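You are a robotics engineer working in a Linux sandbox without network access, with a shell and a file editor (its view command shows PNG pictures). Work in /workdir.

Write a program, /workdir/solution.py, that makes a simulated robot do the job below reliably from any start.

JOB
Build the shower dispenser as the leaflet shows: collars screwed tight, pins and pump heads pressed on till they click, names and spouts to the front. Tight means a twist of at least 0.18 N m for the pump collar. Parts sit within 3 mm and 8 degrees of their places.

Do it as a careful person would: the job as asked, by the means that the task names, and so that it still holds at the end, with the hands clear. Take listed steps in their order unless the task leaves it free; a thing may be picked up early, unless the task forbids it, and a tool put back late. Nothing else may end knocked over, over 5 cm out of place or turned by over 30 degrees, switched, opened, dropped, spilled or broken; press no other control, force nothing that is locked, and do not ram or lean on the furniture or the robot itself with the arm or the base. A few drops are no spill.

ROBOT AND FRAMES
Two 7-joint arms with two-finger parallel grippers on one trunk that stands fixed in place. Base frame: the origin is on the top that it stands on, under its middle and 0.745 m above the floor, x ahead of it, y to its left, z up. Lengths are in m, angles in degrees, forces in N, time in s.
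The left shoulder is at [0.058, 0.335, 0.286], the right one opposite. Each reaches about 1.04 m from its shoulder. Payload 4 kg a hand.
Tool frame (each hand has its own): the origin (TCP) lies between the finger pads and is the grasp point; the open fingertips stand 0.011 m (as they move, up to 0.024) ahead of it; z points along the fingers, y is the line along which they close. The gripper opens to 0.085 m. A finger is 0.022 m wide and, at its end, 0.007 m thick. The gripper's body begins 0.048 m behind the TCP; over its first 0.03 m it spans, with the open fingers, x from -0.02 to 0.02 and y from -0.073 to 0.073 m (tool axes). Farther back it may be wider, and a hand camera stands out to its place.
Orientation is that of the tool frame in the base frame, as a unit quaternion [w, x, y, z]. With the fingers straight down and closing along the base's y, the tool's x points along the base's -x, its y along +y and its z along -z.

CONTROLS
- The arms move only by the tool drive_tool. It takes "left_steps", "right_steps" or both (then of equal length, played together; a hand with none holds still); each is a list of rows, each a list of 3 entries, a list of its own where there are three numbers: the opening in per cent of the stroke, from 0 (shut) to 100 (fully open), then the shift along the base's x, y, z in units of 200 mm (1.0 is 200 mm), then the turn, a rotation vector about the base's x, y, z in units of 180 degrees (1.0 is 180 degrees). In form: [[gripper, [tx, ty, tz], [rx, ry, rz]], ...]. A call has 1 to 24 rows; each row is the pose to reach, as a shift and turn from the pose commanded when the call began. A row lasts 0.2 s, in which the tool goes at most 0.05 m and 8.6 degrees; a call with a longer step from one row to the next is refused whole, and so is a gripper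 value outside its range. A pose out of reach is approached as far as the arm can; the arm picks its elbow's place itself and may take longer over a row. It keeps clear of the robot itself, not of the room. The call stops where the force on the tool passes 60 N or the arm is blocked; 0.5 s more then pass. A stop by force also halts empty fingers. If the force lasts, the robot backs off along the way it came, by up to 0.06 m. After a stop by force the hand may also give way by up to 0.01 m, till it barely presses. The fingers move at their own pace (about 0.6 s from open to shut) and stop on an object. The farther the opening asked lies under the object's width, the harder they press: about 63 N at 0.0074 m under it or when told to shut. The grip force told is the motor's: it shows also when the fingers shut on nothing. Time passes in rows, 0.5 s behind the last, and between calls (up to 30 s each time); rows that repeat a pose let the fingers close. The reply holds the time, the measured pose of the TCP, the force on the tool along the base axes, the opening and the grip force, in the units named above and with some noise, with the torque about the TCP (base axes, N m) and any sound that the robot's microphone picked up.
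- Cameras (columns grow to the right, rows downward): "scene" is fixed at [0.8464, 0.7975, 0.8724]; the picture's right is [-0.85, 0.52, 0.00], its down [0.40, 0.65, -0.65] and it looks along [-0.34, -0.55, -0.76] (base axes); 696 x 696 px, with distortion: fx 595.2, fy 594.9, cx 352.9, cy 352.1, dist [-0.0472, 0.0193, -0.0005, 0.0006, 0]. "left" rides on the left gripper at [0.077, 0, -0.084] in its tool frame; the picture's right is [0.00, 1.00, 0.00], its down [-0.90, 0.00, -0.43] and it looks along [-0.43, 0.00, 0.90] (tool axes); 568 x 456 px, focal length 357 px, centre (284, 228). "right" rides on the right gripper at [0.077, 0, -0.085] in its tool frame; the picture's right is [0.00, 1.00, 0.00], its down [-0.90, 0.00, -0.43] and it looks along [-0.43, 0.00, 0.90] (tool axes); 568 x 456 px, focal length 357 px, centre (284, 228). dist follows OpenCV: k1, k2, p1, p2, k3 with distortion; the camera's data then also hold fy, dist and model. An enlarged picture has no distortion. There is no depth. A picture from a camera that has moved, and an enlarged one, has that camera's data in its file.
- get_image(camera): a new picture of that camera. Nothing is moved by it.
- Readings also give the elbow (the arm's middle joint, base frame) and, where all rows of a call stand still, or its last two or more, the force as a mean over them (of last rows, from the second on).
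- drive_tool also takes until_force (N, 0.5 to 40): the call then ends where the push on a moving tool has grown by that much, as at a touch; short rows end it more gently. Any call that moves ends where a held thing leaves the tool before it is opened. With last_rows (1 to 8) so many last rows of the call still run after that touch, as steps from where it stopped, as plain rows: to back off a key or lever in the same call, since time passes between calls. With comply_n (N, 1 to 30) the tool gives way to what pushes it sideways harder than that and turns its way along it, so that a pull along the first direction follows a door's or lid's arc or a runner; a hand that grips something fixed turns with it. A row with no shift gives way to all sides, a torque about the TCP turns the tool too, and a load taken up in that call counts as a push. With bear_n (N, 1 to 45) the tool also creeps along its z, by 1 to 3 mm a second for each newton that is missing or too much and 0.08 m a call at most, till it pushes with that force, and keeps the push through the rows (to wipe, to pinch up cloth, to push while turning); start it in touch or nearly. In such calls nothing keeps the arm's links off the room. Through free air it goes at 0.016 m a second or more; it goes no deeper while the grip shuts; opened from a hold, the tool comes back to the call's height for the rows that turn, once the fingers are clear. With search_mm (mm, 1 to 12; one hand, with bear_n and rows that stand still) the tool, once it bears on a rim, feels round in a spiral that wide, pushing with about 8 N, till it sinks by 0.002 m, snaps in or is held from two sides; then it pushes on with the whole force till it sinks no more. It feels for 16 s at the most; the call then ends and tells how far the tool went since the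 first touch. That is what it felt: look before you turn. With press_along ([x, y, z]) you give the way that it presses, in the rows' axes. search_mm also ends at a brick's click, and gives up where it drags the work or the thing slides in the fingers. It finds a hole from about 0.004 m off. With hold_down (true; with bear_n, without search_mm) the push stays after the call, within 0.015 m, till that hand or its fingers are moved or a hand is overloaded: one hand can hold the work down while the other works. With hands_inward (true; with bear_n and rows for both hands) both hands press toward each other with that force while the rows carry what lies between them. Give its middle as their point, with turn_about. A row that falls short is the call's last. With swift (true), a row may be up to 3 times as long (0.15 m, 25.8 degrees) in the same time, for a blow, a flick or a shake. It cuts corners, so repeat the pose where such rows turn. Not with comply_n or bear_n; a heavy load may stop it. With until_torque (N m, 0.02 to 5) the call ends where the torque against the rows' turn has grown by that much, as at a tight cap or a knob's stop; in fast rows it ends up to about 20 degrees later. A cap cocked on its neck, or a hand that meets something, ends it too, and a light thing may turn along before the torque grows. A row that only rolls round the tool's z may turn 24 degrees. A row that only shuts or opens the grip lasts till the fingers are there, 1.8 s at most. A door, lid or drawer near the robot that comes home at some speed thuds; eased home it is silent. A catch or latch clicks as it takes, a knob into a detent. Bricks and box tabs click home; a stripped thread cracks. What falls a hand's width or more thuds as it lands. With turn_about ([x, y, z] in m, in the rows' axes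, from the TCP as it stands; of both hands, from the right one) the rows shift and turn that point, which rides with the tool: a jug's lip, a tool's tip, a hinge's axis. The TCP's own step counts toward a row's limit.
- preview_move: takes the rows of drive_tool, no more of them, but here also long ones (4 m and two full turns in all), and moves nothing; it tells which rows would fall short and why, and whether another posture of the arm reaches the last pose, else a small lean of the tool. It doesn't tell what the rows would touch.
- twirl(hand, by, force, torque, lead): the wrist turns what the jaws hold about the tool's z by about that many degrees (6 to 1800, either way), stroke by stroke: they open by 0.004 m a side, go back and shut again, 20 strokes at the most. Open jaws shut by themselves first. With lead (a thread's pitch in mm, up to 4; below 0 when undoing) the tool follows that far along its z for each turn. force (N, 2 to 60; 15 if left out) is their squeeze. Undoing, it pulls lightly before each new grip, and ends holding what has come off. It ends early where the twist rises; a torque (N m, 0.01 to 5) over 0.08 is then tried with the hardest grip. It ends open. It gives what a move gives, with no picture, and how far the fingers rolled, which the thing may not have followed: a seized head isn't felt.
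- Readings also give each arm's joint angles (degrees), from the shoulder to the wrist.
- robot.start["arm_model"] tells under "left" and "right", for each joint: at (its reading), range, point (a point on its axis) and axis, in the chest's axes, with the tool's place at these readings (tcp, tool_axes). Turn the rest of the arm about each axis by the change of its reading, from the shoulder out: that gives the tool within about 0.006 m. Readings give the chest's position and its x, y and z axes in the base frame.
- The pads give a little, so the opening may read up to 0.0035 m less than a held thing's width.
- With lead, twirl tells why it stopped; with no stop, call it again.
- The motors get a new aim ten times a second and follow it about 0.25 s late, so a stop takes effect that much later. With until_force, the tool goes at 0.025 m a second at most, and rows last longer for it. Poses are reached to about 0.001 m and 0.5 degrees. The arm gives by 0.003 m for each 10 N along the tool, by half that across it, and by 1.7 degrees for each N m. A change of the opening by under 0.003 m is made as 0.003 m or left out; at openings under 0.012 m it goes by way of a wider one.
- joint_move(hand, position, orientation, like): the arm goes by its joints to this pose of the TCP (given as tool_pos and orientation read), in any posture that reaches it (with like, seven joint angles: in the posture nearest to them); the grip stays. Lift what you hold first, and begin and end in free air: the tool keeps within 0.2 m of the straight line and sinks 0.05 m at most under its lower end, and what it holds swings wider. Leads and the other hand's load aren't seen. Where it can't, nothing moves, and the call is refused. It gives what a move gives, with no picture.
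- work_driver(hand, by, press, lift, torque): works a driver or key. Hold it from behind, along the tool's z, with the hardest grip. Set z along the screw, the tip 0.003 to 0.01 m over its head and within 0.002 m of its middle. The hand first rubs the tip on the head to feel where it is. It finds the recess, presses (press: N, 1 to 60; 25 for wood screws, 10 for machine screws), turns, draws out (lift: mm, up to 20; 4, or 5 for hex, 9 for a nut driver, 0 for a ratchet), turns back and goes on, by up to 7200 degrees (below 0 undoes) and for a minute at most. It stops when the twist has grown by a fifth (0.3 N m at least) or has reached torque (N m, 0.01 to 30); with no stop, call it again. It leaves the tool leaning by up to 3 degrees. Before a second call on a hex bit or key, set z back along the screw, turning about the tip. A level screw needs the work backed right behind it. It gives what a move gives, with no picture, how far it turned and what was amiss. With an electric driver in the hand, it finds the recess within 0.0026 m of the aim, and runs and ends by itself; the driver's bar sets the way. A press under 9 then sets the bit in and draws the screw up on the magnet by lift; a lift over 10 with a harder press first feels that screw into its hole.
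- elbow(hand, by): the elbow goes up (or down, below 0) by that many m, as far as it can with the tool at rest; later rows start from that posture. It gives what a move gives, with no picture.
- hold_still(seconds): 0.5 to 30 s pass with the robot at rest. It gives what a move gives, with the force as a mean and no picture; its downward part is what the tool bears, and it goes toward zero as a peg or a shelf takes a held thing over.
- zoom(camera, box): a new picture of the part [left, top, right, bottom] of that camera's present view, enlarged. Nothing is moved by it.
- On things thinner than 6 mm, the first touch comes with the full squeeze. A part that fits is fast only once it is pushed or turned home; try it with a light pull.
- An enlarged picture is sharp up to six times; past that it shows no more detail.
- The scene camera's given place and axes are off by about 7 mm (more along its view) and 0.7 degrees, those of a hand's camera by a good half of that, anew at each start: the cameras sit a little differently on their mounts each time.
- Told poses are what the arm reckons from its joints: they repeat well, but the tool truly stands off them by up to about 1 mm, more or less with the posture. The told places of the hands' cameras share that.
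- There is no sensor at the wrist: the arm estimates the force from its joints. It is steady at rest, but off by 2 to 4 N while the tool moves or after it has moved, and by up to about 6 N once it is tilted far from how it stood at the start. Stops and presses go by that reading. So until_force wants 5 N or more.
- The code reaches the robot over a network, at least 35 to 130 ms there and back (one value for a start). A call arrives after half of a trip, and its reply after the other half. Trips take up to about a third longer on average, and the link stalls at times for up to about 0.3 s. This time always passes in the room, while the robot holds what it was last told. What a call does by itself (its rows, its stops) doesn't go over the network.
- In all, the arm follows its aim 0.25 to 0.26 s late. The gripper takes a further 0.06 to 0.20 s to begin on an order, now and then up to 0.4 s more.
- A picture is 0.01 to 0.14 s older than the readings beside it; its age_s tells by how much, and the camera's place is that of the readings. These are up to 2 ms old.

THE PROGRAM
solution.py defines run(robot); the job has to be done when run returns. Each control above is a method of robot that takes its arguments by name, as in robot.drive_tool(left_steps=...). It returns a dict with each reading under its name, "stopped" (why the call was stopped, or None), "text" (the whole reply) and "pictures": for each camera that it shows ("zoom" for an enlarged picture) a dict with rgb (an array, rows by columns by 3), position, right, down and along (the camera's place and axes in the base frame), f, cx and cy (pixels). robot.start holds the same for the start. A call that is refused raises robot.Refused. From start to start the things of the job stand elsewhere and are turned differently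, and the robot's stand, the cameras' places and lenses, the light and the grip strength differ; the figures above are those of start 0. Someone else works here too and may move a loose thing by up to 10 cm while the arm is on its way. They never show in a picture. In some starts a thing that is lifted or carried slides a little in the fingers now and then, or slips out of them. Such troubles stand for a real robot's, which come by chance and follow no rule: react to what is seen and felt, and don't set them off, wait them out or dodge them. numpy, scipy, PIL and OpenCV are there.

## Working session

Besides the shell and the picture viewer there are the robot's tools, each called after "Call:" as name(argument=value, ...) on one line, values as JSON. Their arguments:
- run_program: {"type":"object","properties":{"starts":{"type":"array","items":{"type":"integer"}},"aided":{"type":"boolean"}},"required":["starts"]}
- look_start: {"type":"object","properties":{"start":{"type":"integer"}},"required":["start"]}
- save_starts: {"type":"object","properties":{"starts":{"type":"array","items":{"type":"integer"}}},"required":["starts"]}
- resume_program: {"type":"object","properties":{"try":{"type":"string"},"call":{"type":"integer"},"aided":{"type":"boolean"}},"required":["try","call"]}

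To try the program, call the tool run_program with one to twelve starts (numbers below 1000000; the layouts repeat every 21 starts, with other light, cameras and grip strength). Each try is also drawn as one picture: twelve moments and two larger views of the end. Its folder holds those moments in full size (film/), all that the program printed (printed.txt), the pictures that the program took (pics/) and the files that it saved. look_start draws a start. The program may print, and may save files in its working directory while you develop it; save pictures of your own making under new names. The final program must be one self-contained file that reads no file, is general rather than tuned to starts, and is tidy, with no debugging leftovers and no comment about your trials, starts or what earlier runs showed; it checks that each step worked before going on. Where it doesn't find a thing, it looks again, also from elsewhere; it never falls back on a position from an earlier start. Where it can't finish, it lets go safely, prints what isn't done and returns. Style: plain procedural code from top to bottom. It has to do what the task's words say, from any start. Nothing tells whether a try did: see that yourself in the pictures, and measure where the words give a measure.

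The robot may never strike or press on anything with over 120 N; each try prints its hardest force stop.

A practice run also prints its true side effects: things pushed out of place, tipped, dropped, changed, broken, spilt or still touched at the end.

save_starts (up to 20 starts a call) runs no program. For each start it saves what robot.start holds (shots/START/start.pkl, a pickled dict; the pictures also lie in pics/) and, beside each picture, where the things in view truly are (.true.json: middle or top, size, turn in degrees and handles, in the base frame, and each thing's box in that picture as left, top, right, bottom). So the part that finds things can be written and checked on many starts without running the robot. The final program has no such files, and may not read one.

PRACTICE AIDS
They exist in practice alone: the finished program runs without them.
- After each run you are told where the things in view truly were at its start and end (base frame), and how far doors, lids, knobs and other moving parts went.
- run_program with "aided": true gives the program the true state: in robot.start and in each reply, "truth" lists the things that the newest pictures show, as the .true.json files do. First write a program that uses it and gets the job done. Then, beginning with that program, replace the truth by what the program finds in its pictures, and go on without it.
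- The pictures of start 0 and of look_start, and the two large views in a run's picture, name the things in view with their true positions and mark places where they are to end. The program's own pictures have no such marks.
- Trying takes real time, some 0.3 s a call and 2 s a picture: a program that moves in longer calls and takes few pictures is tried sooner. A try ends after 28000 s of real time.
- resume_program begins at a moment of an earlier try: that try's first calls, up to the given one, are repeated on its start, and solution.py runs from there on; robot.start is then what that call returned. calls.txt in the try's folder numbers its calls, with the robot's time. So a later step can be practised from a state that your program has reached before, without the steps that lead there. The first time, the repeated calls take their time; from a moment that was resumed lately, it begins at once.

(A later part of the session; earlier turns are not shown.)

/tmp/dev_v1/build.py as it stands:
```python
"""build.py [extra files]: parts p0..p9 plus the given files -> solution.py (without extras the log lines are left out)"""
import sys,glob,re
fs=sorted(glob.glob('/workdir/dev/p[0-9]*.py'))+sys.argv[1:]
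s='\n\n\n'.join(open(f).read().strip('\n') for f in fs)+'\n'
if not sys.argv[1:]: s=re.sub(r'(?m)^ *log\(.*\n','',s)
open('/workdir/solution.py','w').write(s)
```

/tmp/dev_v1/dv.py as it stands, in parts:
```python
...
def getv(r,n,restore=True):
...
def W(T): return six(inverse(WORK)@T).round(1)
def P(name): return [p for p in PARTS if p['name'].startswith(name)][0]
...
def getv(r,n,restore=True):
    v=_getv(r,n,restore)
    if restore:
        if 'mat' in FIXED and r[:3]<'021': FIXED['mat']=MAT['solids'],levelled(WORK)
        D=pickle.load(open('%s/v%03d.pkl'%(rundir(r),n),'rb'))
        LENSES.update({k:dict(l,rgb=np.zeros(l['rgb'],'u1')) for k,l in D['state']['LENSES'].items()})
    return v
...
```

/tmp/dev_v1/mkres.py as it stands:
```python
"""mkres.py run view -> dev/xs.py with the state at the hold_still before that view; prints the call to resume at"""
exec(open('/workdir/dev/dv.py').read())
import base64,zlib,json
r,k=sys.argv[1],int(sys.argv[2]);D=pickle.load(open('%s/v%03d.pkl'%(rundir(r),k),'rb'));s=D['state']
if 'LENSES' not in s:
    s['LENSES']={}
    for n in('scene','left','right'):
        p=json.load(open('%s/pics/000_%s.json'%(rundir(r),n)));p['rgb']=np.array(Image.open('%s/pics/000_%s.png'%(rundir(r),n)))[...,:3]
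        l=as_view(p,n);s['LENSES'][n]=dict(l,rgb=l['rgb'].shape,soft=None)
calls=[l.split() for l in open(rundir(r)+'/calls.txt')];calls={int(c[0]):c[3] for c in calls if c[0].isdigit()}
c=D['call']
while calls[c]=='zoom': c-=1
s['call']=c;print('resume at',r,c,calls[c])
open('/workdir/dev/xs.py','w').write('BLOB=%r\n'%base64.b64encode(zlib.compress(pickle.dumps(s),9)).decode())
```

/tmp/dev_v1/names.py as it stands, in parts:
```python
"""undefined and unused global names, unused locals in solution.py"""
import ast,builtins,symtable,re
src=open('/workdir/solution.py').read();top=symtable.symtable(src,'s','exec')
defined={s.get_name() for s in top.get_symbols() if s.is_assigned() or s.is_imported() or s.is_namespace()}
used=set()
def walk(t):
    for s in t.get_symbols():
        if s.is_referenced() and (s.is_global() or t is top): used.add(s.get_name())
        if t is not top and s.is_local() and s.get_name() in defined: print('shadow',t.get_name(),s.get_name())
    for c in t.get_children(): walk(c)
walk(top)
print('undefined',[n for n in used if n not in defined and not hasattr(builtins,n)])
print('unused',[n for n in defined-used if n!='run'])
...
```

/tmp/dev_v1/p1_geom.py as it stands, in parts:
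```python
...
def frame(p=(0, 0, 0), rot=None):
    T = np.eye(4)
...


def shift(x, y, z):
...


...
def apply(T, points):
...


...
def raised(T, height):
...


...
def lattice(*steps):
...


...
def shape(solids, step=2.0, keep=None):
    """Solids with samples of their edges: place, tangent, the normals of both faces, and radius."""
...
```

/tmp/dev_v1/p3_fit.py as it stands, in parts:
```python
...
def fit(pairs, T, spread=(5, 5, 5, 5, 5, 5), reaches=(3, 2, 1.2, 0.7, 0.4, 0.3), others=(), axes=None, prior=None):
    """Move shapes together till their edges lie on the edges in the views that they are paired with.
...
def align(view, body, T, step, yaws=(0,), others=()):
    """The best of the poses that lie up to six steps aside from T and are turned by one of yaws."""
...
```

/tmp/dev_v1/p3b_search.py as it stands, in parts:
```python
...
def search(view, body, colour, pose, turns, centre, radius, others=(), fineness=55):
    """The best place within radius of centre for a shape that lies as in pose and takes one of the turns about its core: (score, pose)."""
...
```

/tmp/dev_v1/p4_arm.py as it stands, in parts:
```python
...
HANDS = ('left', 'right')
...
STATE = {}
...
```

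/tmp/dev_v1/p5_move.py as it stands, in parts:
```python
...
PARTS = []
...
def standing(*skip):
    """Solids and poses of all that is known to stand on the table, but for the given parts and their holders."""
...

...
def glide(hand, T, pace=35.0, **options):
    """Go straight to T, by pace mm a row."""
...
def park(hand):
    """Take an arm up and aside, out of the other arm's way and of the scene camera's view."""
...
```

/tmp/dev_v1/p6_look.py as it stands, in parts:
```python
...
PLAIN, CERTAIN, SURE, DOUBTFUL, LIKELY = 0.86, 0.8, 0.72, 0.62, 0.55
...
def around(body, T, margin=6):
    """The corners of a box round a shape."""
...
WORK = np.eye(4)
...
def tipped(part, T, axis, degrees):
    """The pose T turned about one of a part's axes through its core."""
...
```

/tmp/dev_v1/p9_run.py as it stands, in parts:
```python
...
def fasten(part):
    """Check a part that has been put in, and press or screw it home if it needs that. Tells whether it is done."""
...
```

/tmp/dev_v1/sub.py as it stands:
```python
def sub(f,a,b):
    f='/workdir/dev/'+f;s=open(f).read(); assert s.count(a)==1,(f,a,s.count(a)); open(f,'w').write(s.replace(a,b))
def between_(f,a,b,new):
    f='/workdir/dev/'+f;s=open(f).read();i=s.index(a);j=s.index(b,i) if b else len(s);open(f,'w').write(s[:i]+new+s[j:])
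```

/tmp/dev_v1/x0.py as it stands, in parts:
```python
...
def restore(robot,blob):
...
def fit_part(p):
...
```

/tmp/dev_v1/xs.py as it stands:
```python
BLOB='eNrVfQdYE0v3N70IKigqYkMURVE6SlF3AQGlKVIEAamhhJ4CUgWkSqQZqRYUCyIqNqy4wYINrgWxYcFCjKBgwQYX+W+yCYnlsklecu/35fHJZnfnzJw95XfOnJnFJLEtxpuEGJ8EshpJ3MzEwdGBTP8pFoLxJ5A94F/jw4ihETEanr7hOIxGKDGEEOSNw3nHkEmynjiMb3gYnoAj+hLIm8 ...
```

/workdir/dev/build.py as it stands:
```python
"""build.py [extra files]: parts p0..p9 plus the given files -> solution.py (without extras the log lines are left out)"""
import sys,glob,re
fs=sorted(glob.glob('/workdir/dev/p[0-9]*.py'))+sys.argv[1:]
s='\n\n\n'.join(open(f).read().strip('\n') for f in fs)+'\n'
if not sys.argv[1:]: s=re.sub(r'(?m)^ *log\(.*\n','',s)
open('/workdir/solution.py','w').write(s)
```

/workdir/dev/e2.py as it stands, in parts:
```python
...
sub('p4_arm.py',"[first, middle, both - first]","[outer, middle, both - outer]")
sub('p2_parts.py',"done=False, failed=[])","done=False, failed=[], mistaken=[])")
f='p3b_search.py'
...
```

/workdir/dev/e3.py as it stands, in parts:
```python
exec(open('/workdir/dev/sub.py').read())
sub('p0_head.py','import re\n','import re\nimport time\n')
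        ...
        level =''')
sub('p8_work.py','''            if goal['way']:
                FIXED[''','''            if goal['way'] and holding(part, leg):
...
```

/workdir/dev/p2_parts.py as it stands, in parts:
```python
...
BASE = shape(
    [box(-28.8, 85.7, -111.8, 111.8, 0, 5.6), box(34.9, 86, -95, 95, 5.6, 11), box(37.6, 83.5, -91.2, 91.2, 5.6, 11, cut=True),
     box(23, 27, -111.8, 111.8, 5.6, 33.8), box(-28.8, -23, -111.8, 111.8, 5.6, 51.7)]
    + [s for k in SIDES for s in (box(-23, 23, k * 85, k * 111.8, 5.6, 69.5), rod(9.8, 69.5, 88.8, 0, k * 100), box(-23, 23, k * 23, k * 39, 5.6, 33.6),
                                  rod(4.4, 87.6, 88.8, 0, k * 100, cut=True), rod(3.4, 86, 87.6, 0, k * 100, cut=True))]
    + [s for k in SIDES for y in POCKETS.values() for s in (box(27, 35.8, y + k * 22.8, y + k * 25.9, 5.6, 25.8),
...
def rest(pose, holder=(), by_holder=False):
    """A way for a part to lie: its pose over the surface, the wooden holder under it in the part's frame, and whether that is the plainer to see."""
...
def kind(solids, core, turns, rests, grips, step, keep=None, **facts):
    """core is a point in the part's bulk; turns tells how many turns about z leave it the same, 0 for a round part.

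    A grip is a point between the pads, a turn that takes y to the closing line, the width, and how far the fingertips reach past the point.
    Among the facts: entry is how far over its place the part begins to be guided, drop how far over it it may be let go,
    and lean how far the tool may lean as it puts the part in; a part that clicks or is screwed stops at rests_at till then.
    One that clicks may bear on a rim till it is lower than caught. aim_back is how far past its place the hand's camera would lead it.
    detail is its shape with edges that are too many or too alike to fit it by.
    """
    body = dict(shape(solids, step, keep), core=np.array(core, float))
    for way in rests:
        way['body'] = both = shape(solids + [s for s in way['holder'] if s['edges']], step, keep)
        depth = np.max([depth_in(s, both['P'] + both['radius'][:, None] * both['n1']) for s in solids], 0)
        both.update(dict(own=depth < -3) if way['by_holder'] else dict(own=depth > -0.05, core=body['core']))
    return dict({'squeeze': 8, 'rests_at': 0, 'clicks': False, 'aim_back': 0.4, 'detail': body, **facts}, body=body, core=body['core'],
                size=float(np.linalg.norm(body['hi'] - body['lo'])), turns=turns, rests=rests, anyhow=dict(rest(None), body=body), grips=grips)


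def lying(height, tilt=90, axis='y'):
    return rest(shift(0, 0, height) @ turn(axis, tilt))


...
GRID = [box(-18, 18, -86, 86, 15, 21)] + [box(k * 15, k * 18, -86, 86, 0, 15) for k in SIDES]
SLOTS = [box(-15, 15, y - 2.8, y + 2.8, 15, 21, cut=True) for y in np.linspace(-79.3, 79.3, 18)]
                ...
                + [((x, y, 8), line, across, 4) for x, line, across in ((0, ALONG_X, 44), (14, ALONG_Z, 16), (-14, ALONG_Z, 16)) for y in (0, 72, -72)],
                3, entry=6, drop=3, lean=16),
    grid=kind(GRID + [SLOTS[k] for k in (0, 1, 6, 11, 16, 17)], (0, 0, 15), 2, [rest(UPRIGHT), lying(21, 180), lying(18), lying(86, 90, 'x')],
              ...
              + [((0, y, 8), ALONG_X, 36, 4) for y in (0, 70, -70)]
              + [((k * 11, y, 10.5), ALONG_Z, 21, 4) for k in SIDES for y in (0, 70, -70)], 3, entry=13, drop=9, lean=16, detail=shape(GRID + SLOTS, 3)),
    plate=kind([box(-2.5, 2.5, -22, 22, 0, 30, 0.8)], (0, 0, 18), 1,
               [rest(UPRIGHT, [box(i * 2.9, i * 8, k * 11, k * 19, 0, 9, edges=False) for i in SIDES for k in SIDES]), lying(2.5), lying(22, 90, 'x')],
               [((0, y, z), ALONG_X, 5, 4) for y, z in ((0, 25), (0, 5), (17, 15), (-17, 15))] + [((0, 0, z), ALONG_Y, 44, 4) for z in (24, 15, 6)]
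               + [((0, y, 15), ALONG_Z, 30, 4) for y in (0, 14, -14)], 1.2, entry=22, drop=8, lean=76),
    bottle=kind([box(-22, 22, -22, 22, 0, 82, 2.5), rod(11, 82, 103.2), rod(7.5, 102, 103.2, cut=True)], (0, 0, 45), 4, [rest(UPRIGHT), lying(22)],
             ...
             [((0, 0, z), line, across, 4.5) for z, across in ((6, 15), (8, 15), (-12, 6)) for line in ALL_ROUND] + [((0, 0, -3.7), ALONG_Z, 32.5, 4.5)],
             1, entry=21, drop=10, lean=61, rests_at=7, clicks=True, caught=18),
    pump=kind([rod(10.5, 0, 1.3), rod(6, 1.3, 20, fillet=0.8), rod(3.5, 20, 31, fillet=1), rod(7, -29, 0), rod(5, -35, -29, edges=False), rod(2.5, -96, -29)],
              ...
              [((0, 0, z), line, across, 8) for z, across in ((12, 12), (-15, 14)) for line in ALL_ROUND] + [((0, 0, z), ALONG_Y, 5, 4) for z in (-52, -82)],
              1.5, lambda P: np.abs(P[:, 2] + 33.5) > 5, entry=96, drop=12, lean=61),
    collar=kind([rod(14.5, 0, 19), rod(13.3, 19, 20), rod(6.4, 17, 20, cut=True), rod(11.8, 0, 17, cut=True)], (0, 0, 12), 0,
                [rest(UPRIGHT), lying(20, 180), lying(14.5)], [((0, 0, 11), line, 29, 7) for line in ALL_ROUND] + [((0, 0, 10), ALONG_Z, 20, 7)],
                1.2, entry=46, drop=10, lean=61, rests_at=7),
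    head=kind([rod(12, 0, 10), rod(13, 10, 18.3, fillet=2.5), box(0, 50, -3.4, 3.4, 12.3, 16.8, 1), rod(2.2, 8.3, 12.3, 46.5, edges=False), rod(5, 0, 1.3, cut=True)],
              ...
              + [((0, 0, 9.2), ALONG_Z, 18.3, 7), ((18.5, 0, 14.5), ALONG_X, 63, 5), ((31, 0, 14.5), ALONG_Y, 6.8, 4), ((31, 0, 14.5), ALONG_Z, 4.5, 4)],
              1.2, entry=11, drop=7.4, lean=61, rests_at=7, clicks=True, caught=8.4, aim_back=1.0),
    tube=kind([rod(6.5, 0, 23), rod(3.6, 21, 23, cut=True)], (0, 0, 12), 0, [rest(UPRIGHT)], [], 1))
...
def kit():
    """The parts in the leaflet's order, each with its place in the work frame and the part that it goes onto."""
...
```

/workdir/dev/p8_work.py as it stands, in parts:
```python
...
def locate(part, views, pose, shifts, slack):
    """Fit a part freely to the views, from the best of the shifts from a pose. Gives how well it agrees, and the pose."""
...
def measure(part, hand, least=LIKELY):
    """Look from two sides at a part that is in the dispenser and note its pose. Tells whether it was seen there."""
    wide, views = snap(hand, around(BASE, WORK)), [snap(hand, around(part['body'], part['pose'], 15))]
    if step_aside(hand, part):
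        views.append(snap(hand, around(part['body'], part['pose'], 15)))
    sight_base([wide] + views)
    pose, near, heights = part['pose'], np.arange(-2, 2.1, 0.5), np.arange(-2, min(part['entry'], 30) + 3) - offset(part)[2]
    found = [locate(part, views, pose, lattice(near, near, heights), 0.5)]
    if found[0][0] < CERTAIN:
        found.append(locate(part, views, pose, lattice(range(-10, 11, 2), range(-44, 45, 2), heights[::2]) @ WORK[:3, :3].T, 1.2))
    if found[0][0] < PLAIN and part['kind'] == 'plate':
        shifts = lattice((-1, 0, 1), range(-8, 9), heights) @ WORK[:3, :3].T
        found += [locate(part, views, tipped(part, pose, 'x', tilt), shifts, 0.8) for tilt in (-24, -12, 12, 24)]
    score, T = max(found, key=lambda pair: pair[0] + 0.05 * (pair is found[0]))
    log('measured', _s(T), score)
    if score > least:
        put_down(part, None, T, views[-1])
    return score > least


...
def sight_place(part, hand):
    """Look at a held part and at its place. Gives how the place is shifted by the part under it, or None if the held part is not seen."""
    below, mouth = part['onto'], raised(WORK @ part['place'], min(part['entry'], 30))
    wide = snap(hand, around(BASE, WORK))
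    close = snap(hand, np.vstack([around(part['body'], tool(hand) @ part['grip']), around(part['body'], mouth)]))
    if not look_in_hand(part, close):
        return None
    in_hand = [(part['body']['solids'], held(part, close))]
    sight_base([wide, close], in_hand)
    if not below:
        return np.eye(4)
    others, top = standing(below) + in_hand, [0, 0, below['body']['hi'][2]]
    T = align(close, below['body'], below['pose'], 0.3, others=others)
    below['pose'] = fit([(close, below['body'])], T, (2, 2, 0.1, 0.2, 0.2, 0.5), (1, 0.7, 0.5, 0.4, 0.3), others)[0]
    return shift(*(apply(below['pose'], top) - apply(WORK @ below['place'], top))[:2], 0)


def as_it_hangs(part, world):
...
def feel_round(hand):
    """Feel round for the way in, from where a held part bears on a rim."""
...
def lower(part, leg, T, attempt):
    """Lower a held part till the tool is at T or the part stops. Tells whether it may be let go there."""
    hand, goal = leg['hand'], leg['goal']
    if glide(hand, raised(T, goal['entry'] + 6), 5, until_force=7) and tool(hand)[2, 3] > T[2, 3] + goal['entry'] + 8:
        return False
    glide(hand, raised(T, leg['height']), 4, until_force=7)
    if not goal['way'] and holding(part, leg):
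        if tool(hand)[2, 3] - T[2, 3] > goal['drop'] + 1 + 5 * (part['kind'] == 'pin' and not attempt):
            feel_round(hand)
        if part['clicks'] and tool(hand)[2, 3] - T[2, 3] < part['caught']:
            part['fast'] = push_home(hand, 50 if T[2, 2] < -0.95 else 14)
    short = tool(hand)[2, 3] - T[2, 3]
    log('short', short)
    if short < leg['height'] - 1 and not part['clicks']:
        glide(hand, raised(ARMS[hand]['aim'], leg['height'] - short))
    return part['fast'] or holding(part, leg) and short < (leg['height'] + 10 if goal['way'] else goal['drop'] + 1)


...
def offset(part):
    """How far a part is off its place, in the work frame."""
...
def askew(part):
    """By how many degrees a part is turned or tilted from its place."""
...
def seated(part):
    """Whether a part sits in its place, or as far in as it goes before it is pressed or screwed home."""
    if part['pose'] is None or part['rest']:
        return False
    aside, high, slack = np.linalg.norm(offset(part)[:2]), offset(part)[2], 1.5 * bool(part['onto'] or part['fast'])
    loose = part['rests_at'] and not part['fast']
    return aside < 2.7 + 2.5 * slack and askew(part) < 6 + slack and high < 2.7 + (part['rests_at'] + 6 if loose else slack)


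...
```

```bash
cd /workdir && cat > /tmp/e6.py <<'EOF'
exec(open('/workdir/dev/sub.py').read())
sub('p8_work.py',"""    others, top = standing(below) + in_hand, [0, 0, below['body']['hi'][2]]
    T = align(close, below['body'], below['pose'], 0.3, others=others)
    below['pose'] = fit([(close, below['body'])], T, (2, 2, 0.1, 0.2, 0.2, 0.5), (1, 0.7, 0.5, 0.4, 0.3), others)[0]
    return shift(*(apply(below['pose'], top) - apply(WORK @ below['place'], top))[:2], 0)
""","""    others, top = standing(below) + in_hand, [0, 0, below['body']['hi'][2]]
    if not part['covers']:
        T = align(close, below['body'], below['pose'], 0.3, others=others)
        below['pose'] = fit([(close, below['body'])], T, (2, 2, 0.1, 0.2, 0.2, 0.5), (1, 0.7, 0.5, 0.4, 0.3), others)[0]
    return shift(*(apply(below['pose'], top) - apply(WORK @ below['place'], top))[:2], 0)
""")
sub('p2_parts.py',"'aim_back': 0.4, 'detail': body, **facts}, body=body, core=body['core'],\n                size","'aim_back': 0.4, 'covers': False, 'tilts': (), 'detail': body, **facts}, body=body,\n                core=body['core'], size")
sub('p2_parts.py',"""    detail is its shape with edges that are too many or too alike to fit it by.
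""","""    One that covers hides the part that it goes onto. tilts are the slants at which it can be left hanging by one end,
    and detail is its shape with edges that are too many or too alike to fit it by.
""")
sub('p2_parts.py',"for y in (0, 70, -70)], 3, entry=13, drop=9, lean=16, detail=shape(GRID + SLOTS, 3)),","for y in (0, 70, -70)],\n              3, entry=13, drop=9, lean=16, covers=True, tilts=(-4.3, 4.3), detail=shape(GRID + SLOTS, 3)),")
sub('p8_work.py',"""    if found[0][0] < PLAIN and part['kind'] == 'plate':
        shifts = lattice((-1, 0, 1), range(-8, 9), heights) @ WORK[:3, :3].T
        found += [locate(part, views, tipped(part, pose, 'x', tilt), shifts, 0.8) for tilt in (-24, -12, 12, 24)]
    score, T = max(found, key=lambda pair: pair[0] + 0.05 * (pair is found[0]))
""","""    if found[0][0] < PLAIN + 0.08 * part['covers']:
        shifts = lattice((-1, 0, 1), range(-8, 9), heights) @ WORK[:3, :3].T
        found += [locate(part, views, tipped(part, pose, 'x', tilt), shifts, 0.8) for tilt in part['tilts']]
    score, T = max(found, key=lambda pair: pair[0] + (0.015 if part['covers'] else 0.05) * (pair is found[0]))
""")
sub('p2_parts.py',"1.2, entry=22, drop=8, lean=76),","1.2, entry=22, drop=8, lean=76, tilts=(-24, -12, 12, 24)),")
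sub('p8_work.py',"""    hand, goal = leg['hand'], leg['goal']
    if glide(hand, raised(T, goal['entry'] + 6), 5, until_force=7) and""","""    hand, goal = leg['hand'], leg['goal']
    most = leg['height'] + 10 if goal['way'] else goal['drop'] + 1
    if glide(hand, raised(T, goal['entry'] + 6), 5, until_force=7) and""")
sub('p8_work.py',"""> goal['drop'] + 1 + 5 * (part['kind'] == 'pin' and not attempt):
            feel_round(hand)
""","""> most + 5 * (part['kind'] == 'pin' and not attempt):
            feel_round(hand)
            most = most if part['rests_at'] else 4
""")
sub('p8_work.py',"short < (leg['height'] + 10 if goal['way'] else goal['drop'] + 1)","short < most")
sub('p8_work.py',"(part['rests_at'] + 6 if loose else slack)","(part['rests_at'] + 6 if loose else 0 if part['covers'] else slack)")
EOF
python /tmp/e6.py && sed -n '/^def lower/,/^def let_go/p;/^def seated/,/^def come_up/p' dev/p8_work.py; cat > /tmp/g3.py <<'EOF'
exec(open('/workdir/dev/dv.py').read())
def step_aside(h,p): return True
for d in sorted(glob.glob('/workdir/runs/02[347]_start*')+glob.glob('/workdir/runs/030_start*')):
    r=d.split('/')[-1];L=open(d+'/log.txt').read().split('\n');cur='';sn=[]
    for l in L:
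        if '=====' in l: cur=l.split('===== ')[1]
        if ' snap ' in l: sn.append(int(re.search(r'#(\d+)',l)[1]))
        if cur=='drip grid' and ' measured ' in l:
            vs=[getv(r,n) for n in sn[-3:]];it=iter(vs)
            def snap(*a): return next(it)
            def log(*a): pass
            p=P('drip grid');ok=measure(p,STATE['busy'])
            print(r,W(p['pose'])[1:4],seated(p),end=' ;  ')
EOF
timeout 570 python /tmp/g3.py
```

```text
def lower(part, leg, T, attempt):
    """Lower a held part till the tool is at T or the part stops. Tells whether it may be let go there."""
    hand, goal = leg['hand'], leg['goal']
    most = leg['height'] + 10 if goal['way'] else goal['drop'] + 1
    if glide(hand, raised(T, goal['entry'] + 6), 5, until_force=7) and tool(hand)[2, 3] > T[2, 3] + goal['entry'] + 8:
        return False
    glide(hand, raised(T, leg['height']), 4, until_force=7)
    if not goal['way'] and holding(part, leg):
        if tool(hand)[2, 3] - T[2, 3] > most + 5 * (part['kind'] == 'pin' and not attempt):
            feel_round(hand)
            most = most if part['rests_at'] else 4
        if part['clicks'] and tool(hand)[2, 3] - T[2, 3] < part['caught']:
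            part['fast'] = push_home(hand, 50 if T[2, 2] < -0.95 else 14)
    short = tool(hand)[2, 3] - T[2, 3]
    log('short', short)
    if short < leg['height'] - 1 and not part['clicks']:
        glide(hand, raised(ARMS[hand]['aim'], leg['height'] - short))
    return part['fast'] or holding(part, leg) and short < most


def let_go(part, leg):
def seated(part):
    """Whether a part sits in its place, or as far in as it goes before it is pressed or screwed home."""
    if part['pose'] is None or part['rest']:
        return False
    aside, high, slack = np.linalg.norm(offset(part)[:2]), offset(part)[2], 1.5 * bool(part['onto'] or part['fast'])
    loose = part['rests_at'] and not part['fast']
    return aside < 2.7 + 2.5 * slack and askew(part) < 6 + slack and high < 2.7 + (part['rests_at'] + 6 if loose else 0 if part['covers'] else slack)


def come_upright(part, tips, opening):
023_start22 [-1.2 10.3 -0.7] True ;  023_start23 [-260.9    5.6    3.4] False ;  023_start23 [ 2.   8.7 -0.4] True ;  023_start24 [-0.1  8.7  0.1] True ;  023_start27 [ 0.5 10.  -0.2] True ;  023_start28 [-1.1 10.3 -0.6] True ;  023_start29 [-260.8    5.6    0.3] False ;  023_start29 [0.1 9.3 0.2] True ;  023_start31 [0.2 8.6 0.2] True ;  023_start32 [ 1.9 10.1 -0.4] True ;  023_start35 [-0.   8.7  0. ] True ;  023_start39 [-0.4  9.4 -0.2] True ;  023_start40 [-1.3  8.4 -0.1] True ;  023_start41 [ 0.5  9.8 -0.2] True ;  024_start42 [-1.8 10.8 -0.8] True ;  024_start43 [-0.4  9.5 -0.1] True ;  024_start44 [0.1 8.2 0.3] True ;  024_start45 [-0.9 10.3 -0.6] True ;  024_start46 [ 0.9 10.7 -0.6] True ;  024_start47 [ 1.4  9.5 -0.2] True ;  024_start54 [0.4 9.1 0.2] True ;  024_start55 [ 1.4  9.7 -0.1] True ;  024_start57 [-2.   9.5 -0. ] True ;  024_start58 [ 0.5  9.8 -0.2] True ;  024_start59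 [ 0.1  8.2 -0.5] True ;  027_start100 [-0.1  9.1 -0.2] True ;  027_start60 [-0.2  7.9  0.1] True ;  027_start61 [-0.1 10.  -0.6] True ;  027_start62 [ 1.1 10.5 -0.5] True ;  027_start63 [-1.6  8.6 -0.1] True ;  027_start64 [-1.9  9.4 -0.3] True ;  027_start65 [ 0.8  9.9 -0.2] True ;  027_start66 [1.3 8.2 0.7] True ;  030_start100 [-0.3  9.6  0. ] True ;  030_start61 [-0.6  9.  -0.1] True ;  030_start65 [ 0.8  9.9 -0.1] True ;  030_start67 [-0.5  9.5  0.5] True ;  030_start68 [-3.5 16.3  4.2] False ;  030_start69 [ 1.2  9.5 -0. ] True ;  030_start70 [-0.6  9.6  0.3] True ;  030_start71 [ 1.5  9.4 -0.1] True ;  030_start72 [-0.5  9.9 -0.3] True ;  030_start73 [ 1.1 10.1  0.5] True ;  030_start74 [0.5 8.1 0.5] True ;  030_start75 [-0.   9.7 -0.2] True ;  
```

```bash
cd /workdir && cat > /tmp/g4.py <<'EOF'
exec(open('/workdir/dev/dv.py').read())
PARTS[:]=kit();S={}
for d in sorted(glob.glob('/workdir/runs/02[347]_start*')+glob.glob('/workdir/runs/030_start*')):
    r=d.split('/')[-1]
    for l in open(d+'/log.txt'):
        m=re.search(r' done (.*) W\[(.*)\]',l)
        if m:
            p=P(m[1]);v=np.array(m[2].split(),float);p['pose']=frame(v[:3],Rotation.from_euler('xyz',v[3:],degrees=True).as_matrix())
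            o=offset(p);S.setdefault(p['kind'],[]).append((np.hypot(*o[:2]),o[2],askew(p),r[:3]+'_'+r[9:]))
for k,a in S.items():
    x=np.array([t[:3] for t in a])
    print(k,len(x),'aside %.1f'%np.median(x[:,0]),np.sort(x[:,0])[-3:],'z %.1f+-%.1f'%(x[:,1].mean(),x[:,1].std()),np.sort(x[:,1])[-4:],[t[3] for t in sorted(a,key=lambda t:t[1])[-2:]],'askew',np.sort(x[:,2])[-3:])
EOF
python /tmp/g4.py; sed -n '/===== drip grid/,/===== green/p' runs/023_start23/log.txt | grep -v "snap\|travel" | cut -c1-170 | head -30
```

```text
trough 43 aside 0.8 [1.43 1.45 1.49] z 0.1+-0.5 [0.9 1.1 1.2 1.2] ['024_59', '023_31'] askew [1.2  1.24 1.32]
grid 43 aside 1.0 [2.22 2.45 2.9 ] z 0.5+-0.8 [1.5  1.69 1.9  2.8 ] ['024_42', '030_68'] askew [1.28 1.48 1.62]
plate 129 aside 0.5 [0.98 1.04 1.78] z 0.3+-0.7 [1.6 1.6 1.7 1.8] ['024_55', '030_74'] askew [1.7  4.71 5.1 ]
bottle 129 aside 0.5 [1.13 1.63 2.51] z -0.2+-0.4 [0.5 0.5 0.6 0.6] ['027_63', '023_22'] askew [1.2 1.5 1.6]
bar 43 aside 0.5 [1.54 1.7  2.15] z 0.0+-0.6 [0.9 1.2 1.3 1.5] ['030_68', '030_74'] askew [3.44 3.5  4.21]
pin 86 aside 0.5 [1.01 1.34 1.46] z 0.4+-0.7 [1.8 1.9 2.1 2.3] ['023_41', '024_54'] askew [1.84 1.86 1.9 ]
pump 129 aside 1.0 [2.2  2.23 5.6 ] z -0.0+-0.7 [1.4  1.4  1.7  2.68] ['023_32', '024_55'] askew [1.03 1.2  3.61]
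collar 126 aside 0.6 [1.34 1.42 1.46] z 1.0+-0.6 [2.1 2.2 2.4 2.5] ['030_61', '024_57'] askew [2.11 2.11 2.28]
head 122 aside 0.9 [2.41 2.59 2.66] z 0.4+-0.8 [1.8  1.89 1.9  1.9 ] ['023_39', '023_29'] askew [3.18 3.41 5.85]
  97  149.3  ===== drip grid
  97  149.3  plan drip grid ('left', '4.3', 52.0, 'W[ 108.7 -261.4   35.1 -179.9    0.3   90.2]', 'W[ 60.4  -0.   43.8 180.    0.   90. ]', '1.4', False) cpu0.6
 103  157.5   inspected 0.8793196145585512 way0 W[ 105.7 -259.8    0.3    0.3   -0.  -179.7]
 103  157.5  inspect drip grid left -> True cpu0.2
 104  157.5  plan drip grid ('left', '4.3', 52.0, 'W[ 105.8 -259.6   35.  -180.     0.3   90.3]', 'W[ 60.4  -0.   43.8 180.    0.   90. ]', '1.4', False) cpu0.5
 107  161.9   last look 0.9114277083384272 0.9112426035502958 (0.2791970870564041, 0.39825011370736935)
 111  167.7  take drip grid leg -> True cpu0.1
 113  170.3    ## joint_move {'stopped': 'stopped (left hand): the held thing left the tool; the commanded pose is now the measured one', 'stopped (left hand)': 'the held
 113  170.3    MOVED joint_move drip grid [ 106. -261.   74.] -> [ 108. -221.   11.] tilt 0 0 yaw 45.0 45.0 in tool [-31.  -2.  63.] dist 93
 113  170.3  put drip grid leg -> False cpu0.2
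 118  179.5   TRUTH unknown drip grid [ 108. -221.   11.] 45.0 0 off 99
 119  179.5    recognise drip grid scene [ 343.87 -147.41   27.  ] 30 -> (0.96,way0,W[ 110.6 -221.5    0.2    0.3   -0.  -179.4]) cpu1.8
 119  179.5   seek drip grid scene arr(28, 3) 0.72 True -> True cpu4.1
 119  179.5  find drip grid -> True cpu4.1
 119  179.5  plan drip grid ('left', '4.7', 52.0, 'W[ 110.6 -221.3   35.   180.    -0.3  -89.4]', 'W[ 60.4  -0.   43.8 180.    0.   90. ]', '1.4', False) cpu0.5
 125  194.1   inspected 0.9163933478557963 way0 W[ 107.9 -221.8    0.2    0.3   -0.  -179.3]
 129  199.2   recognise drip grid left [ 343.54 -146.19   27.13] 12 -> (0.82,way1,W[ 108.5 -222.5   20.8  179.7    0.1    0.3]) cpu1.1
 129  199.2   recognise drip grid left [ 343.54 -146.19   27.13] 12 -> (0.94,way0,W[ 108.  -221.8    0.1    0.3   -0.1 -179.6]) cpu1.1
 129  199.2   examined 0.9204686498376705 0.9206044779719771 way0 W[ 108.  -221.8    0.2    0.3   -0.1 -179.5]
 129  199.2  inspect drip grid left -> True cpu3.0
 131  203.1  plan drip grid ('left', '4.2', 52.0, 'W[ 108.1 -228.6   35.1  180.    -0.3  -89.5]', 'W[  60.4   -7.    43.8 -180.     0.   -90. ]', '1.4', False) cpu0.4
 134  207.3   last look 0.9587112122251465 0.8162650602409639 (0.5973254350333055, 0.037325485511705433)
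 138  214.1  take drip grid leg -> True cpu0.1
 144  219.4   look_in_hand drip grid left -> True cpu0.0
 144  219.4   base [-0.3 -1.  -0.4 -0.4  0.1 -0.1]
 144  219.4   choose_goal drip grid leg True -> True cpu0.0
 146  223.3   short 1.3345647066853488
 149  227.1  put drip grid leg -> True cpu0.6
 155  230.8  base [ 0.1 -0.5  0.2 -0.1  0.   0. ]
 155  230.8  measured W[ 60.7   2.    8.7  -0.4   0.9 179.9] 0.9729732457899097
```

```bash
cd /workdir && cat > /tmp/e7.py <<'EOF'
exec(open('/workdir/dev/sub.py').read())
between_('p8_work.py',"    loose = part['rests_at'] and not part['fast']\n","\n\ndef come_upright","""    proud = part['rests_at'] + 4.5 if part['rests_at'] and not part['fast'] else 0
    return aside < 2.7 + 2.5 * slack and askew(part) < 6 + slack and high < part['play'] + proud
""")
between_('p2_parts.py',"    Among the facts:",'    """\n    body',"""    Among the facts: entry is how far over its place the part begins to be guided, drop how far over it it may be let go, play how far
    over it it may seem when it sits there, and lean how far the tool may lean as it puts the part in. aim_back is how far past its place
    the hand's camera would lead it. A part that clicks or is screwed stops at rests_at till then; one that clicks may be on a rim till it
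    is lower than caught. A part that covers hides the one that it goes onto, tilts are the slants at which it can hang by one end,
    and detail is its shape with edges that are too many or too alike to fit it by.
""")
between_('p2_parts.py',"    return dict({'squeeze'","\n\ndef lying","""    usual = dict(squeeze=8, play=2.7, aim_back=0.4, rests_at=0, clicks=False, covers=False, tilts=(), detail=body)
    return dict({**usual, **facts}, body=body, core=body['core'], size=float(np.linalg.norm(body['hi'] - body['lo'])),
                turns=turns, rests=rests, anyhow=dict(rest(None), body=body), grips=grips)
""")
sub('p2_parts.py',"3, entry=6, drop=3, lean=16),","3, entry=6, drop=3, play=1.9, lean=16),")
sub('p2_parts.py',"1, entry=21, drop=10, lean=61,","1, entry=21, drop=10, play=4.2, lean=61,")
sub('p2_parts.py',"entry=96, drop=12, lean=61),","entry=96, drop=12, play=3.5, lean=61),")
sub('p2_parts.py',"1.2, entry=46, drop=10, lean=61,","1.2, entry=46, drop=10, play=4.2, lean=61,")
sub('p2_parts.py',"1.2, entry=11, drop=7.4, lean=61,","1.2, entry=11, drop=7.4, play=4.2, lean=61,")
EOF
python /tmp/e7.py && python dev/mkres.py 030_start68 46 && cat > dev/x7.py <<'EOF'
def run(robot):
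    restore(robot,BLOB);_N['ready']=1
    p=P('drip grid');p['done']=fasten(p) or fit_part(p);log('result',p['done'])
    for h in HANDS: park(h)
    snap('scene',around(BASE,WORK,30))
    print(p['done'])
EOF
python dev/build.py dev/x0.py dev/xs.py dev/x7.py && python dev/names.py | tail -3
```

```text
resume at 030_start68 112 hold_still
undefined []
unused ['_sys', 'feel']
unused local _track {'w'}
```

Call:
resume_program(try="030_start68", call=112, aided=true)

```text
start 68: the program ran to its end; ended at 219 s after 46 calls; force stops 0; side effects: none; picture: runs/031_start68/film.png
truly, at the start (base frame, m): refill bottle middle [0.013, -0.177, 0.022], turned -64.0 degrees; name plate middle [0.301, -0.272, 0.027], turned 45.0 degrees; dosing pump middle [0.52, 0.237, 0.078], turned 45.0 degrees; refill bottle middle [0.193, -0.064, 0.064], turned 44.0 degrees; name plate middle [0.417, -0.156, 0.027], turned 45.0 degrees; dosing pump middle [0.578, 0.295, 0.078], turned 45.0 degrees; refill bottle middle [0.272, -0.011, 0.064], turned 45.0 degrees; name plate middle [0.359, -0.214, 0.027], turned 45.0 degrees; dosing pump middle [0.636, 0.353, 0.078], turned 45.0 degrees; locking bar middle [0.53, -0.021, 0.025], turned 45.0 degrees; drip trough middle [0.26, -0.119, 0.02], turned 45.0 degrees; drip grid middle [0.313, -0.171, 0.023], turned 45.0 degrees; pump collar middle [0.566, 0.191, 0.022], turned 45.0 degrees; pump head middle [0.621, 0.135, 0.021], turned 45.0 degrees; pump collar middle [0.612, 0.235, 0.022], turned 144.0 degrees; pump head middle [0.679, 0.193, 0.021], turned 45.0 degrees
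truly, at the end (base frame, m): refill bottle middle [0.013, -0.177, 0.022], turned -64.0 degrees; name plate middle [0.301, -0.272, 0.027], turned 45.0 degrees; dosing pump middle [0.52, 0.237, 0.078], turned 45.0 degrees; refill bottle middle [0.193, -0.064, 0.064], turned 44.0 degrees; name plate middle [0.417, -0.156, 0.027], turned 45.0 degrees; dosing pump middle [0.578, 0.295, 0.078], turned 45.0 degrees; refill bottle middle [0.272, -0.011, 0.064], turned 45.0 degrees; name plate middle [0.359, -0.214, 0.027], turned 45.0 degrees; dosing pump middle [0.636, 0.353, 0.078], turned 45.0 degrees; locking bar middle [0.53, -0.021, 0.025], turned 45.0 degrees; drip trough middle [0.462, 0.046, 0.026], turned 45.0 degrees; drip grid middle [0.462, 0.045, 0.032], turned 44.0 degrees; pump collar middle [0.566, 0.191, 0.022], turned 45.0 degrees; pump head middle [0.621, 0.135, 0.021], turned 45.0 degrees; pump collar middle [0.612, 0.235, 0.022], turned 144.0 degrees; pump head middle [0.679, 0.193, 0.021], turned 45.0 degrees
True
```

```bash
cd /workdir; grep -v "snap\|travel.*True\|recognise" runs/031_start68/log.txt | cut -c1-200 | head -60
```

```text
 118  173.0  base [-0.  -0.   0.2  0.2 -0.1 -0.2]
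 118  173.0  measured W[  60.    -4.    15.6    4.6    0.3 -179.7] 0.9244536796232524
 118  173.0  ===== drip grid
 118  173.0  plan drip grid ('left', '4.8', 46.0, 'W[ 59.8  -1.2  50.2 179.7   4.6  90.3]', 'W[ 60.4   0.   43.8 180.    0.   90. ]', '1.3', False) cpu1.0
 126  181.1   base [ 0.   0.  -0.1 -0.  -0.1 -0. ]
 126  181.1   measured W[  60.1   -3.6   16.     4.4    0.5 -179.6] 0.9346762294987124
 127  184.0  inspect drip grid left -> True cpu2.0
 129  185.0  plan drip grid ('left', '4.7', 46.0, 'W[ 59.7  -1.   50.7 179.5   4.4  90.3]', 'W[ 60.4  -0.   43.8 180.    0.   90. ]', '1.3', False) cpu0.7
 132  189.0   last look 0.9432564670122376 0.8439306358381503 (0.16347130646623473, 0.23522637675407382)
 136  194.6  take drip grid leg -> True cpu0.1
 140  196.4   look_in_hand drip grid left -> True cpu0.0
 140  196.4   base [ 0.1 -0.2  0.2 -0.2  0.2  0.1]
 140  196.4   choose_goal drip grid leg True -> True cpu0.1
 142  199.8   ## drive_tool {'stopped': 'stopped in row 4 (left hand): the force on the tool changed by as much as was asked; the commanded pose now li'} [-1.0, 0.5, 0.7] 0.0364 52.7
 143  202.9    ## drive_tool {'stopped': 'stopped in row 2 (left hand): it sank and bears again, or is held from two sides; the commanded pose is now th', 'the left tool went since the first touch': [
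 143  202.9   feel_round left -> None cpu0.0
 143  202.9   short 0.640655885574084
 145  204.8   MOVED drive_tool drip grid [60. -1. 25.] -> [60. -1. 20.] tilt 0 0 yaw 44.0 44.0 in tool [-0.  0.  5.] dist 30
 147  206.9  put drip grid leg -> True cpu0.4
 153  210.1  base [ 0.   0.  -0.2  0.1 -0.2 -0.1]
 153  210.1  measured W[ 60.   -1.1   8.6   0.1   0.5 179.5] 0.96023461910374
 153  210.1  done drip grid W[ 60.   -1.1   8.6   0.1   0.5 179.5]
 153  210.1  result True
```

```bash
cd /workdir; cat dev/ends.py; python dev/ends.py 030
```

```text
"""ends.py RUN: the last wide hand view of each start of a run"""
import sys,glob,json,cv2,numpy as np
ims=[]
for d in sorted(glob.glob('/workdir/runs/%s_start*'%sys.argv[1])):
    fs=sorted(glob.glob(d+'/pics/*_zoom.png'),key=lambda f:int(f.split('/')[-1].split('_')[0]))
    if not fs: continue
    k=-3 if len(sys.argv)<3 else int(sys.argv[2])
    im=cv2.resize(cv2.imread(fs[k]),(500,400),interpolation=cv2.INTER_AREA);cv2.putText(im,d.split('start')[1],(4,18),0,.6,(0,255,255),2);ims.append(im)
cols=3;h,w=400,500;M=np.zeros((h*-(-len(ims)//cols),w*cols,3),'u1')
for k,i in enumerate(ims):M[k//cols*h:k//cols*h+h,k%cols*w:k%cols*w+w]=i
cv2.imwrite('/workdir/m.png',M)
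```

View /workdir/m.png

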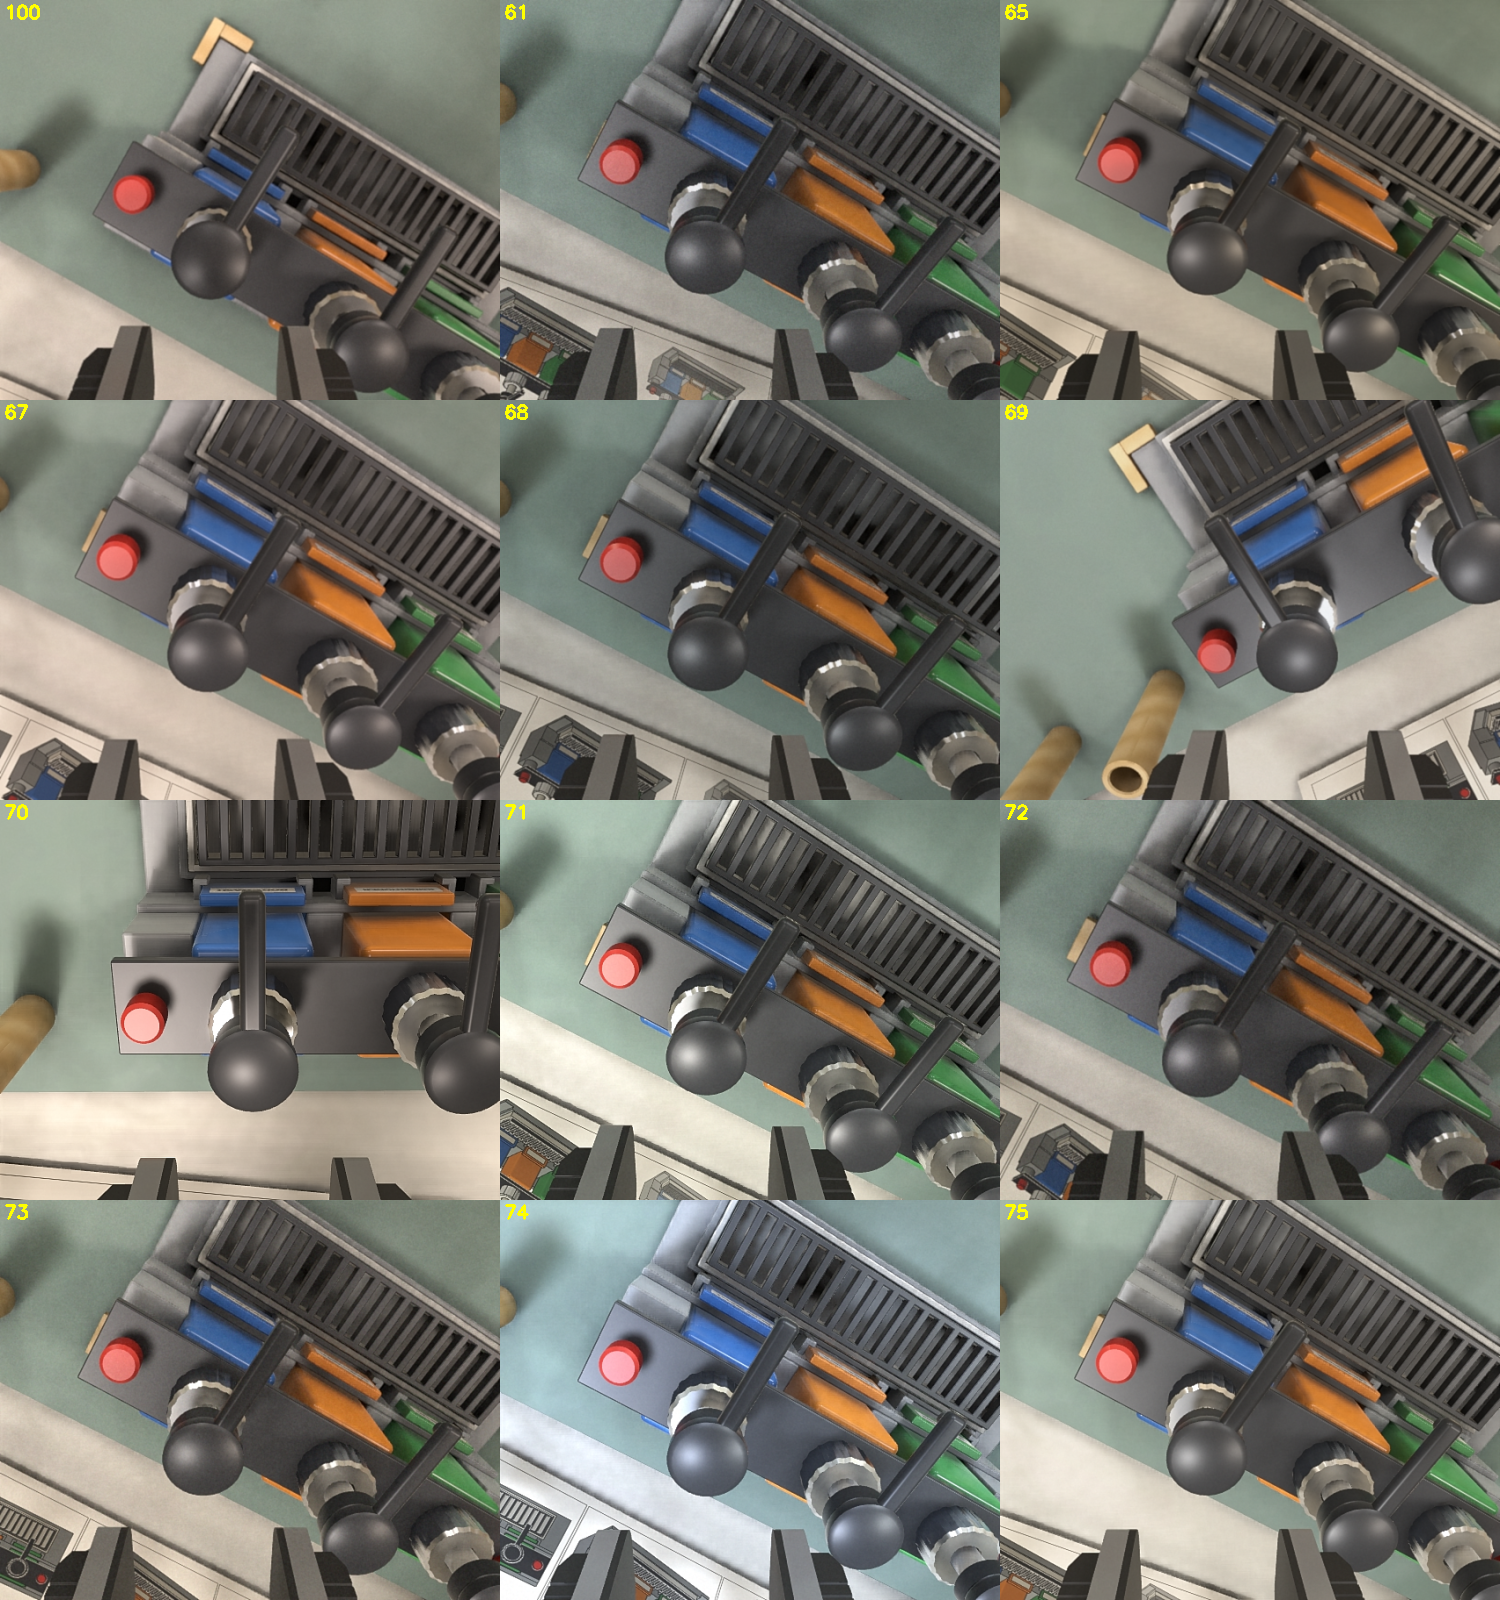

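```bash
cd /workdir; python dev/build.py && python dev/names.py | tail -2 && cp solution.py dev/clean_v3.py && python dev/build.py dev/x0.py
```

```text
undefined []
unused []
```

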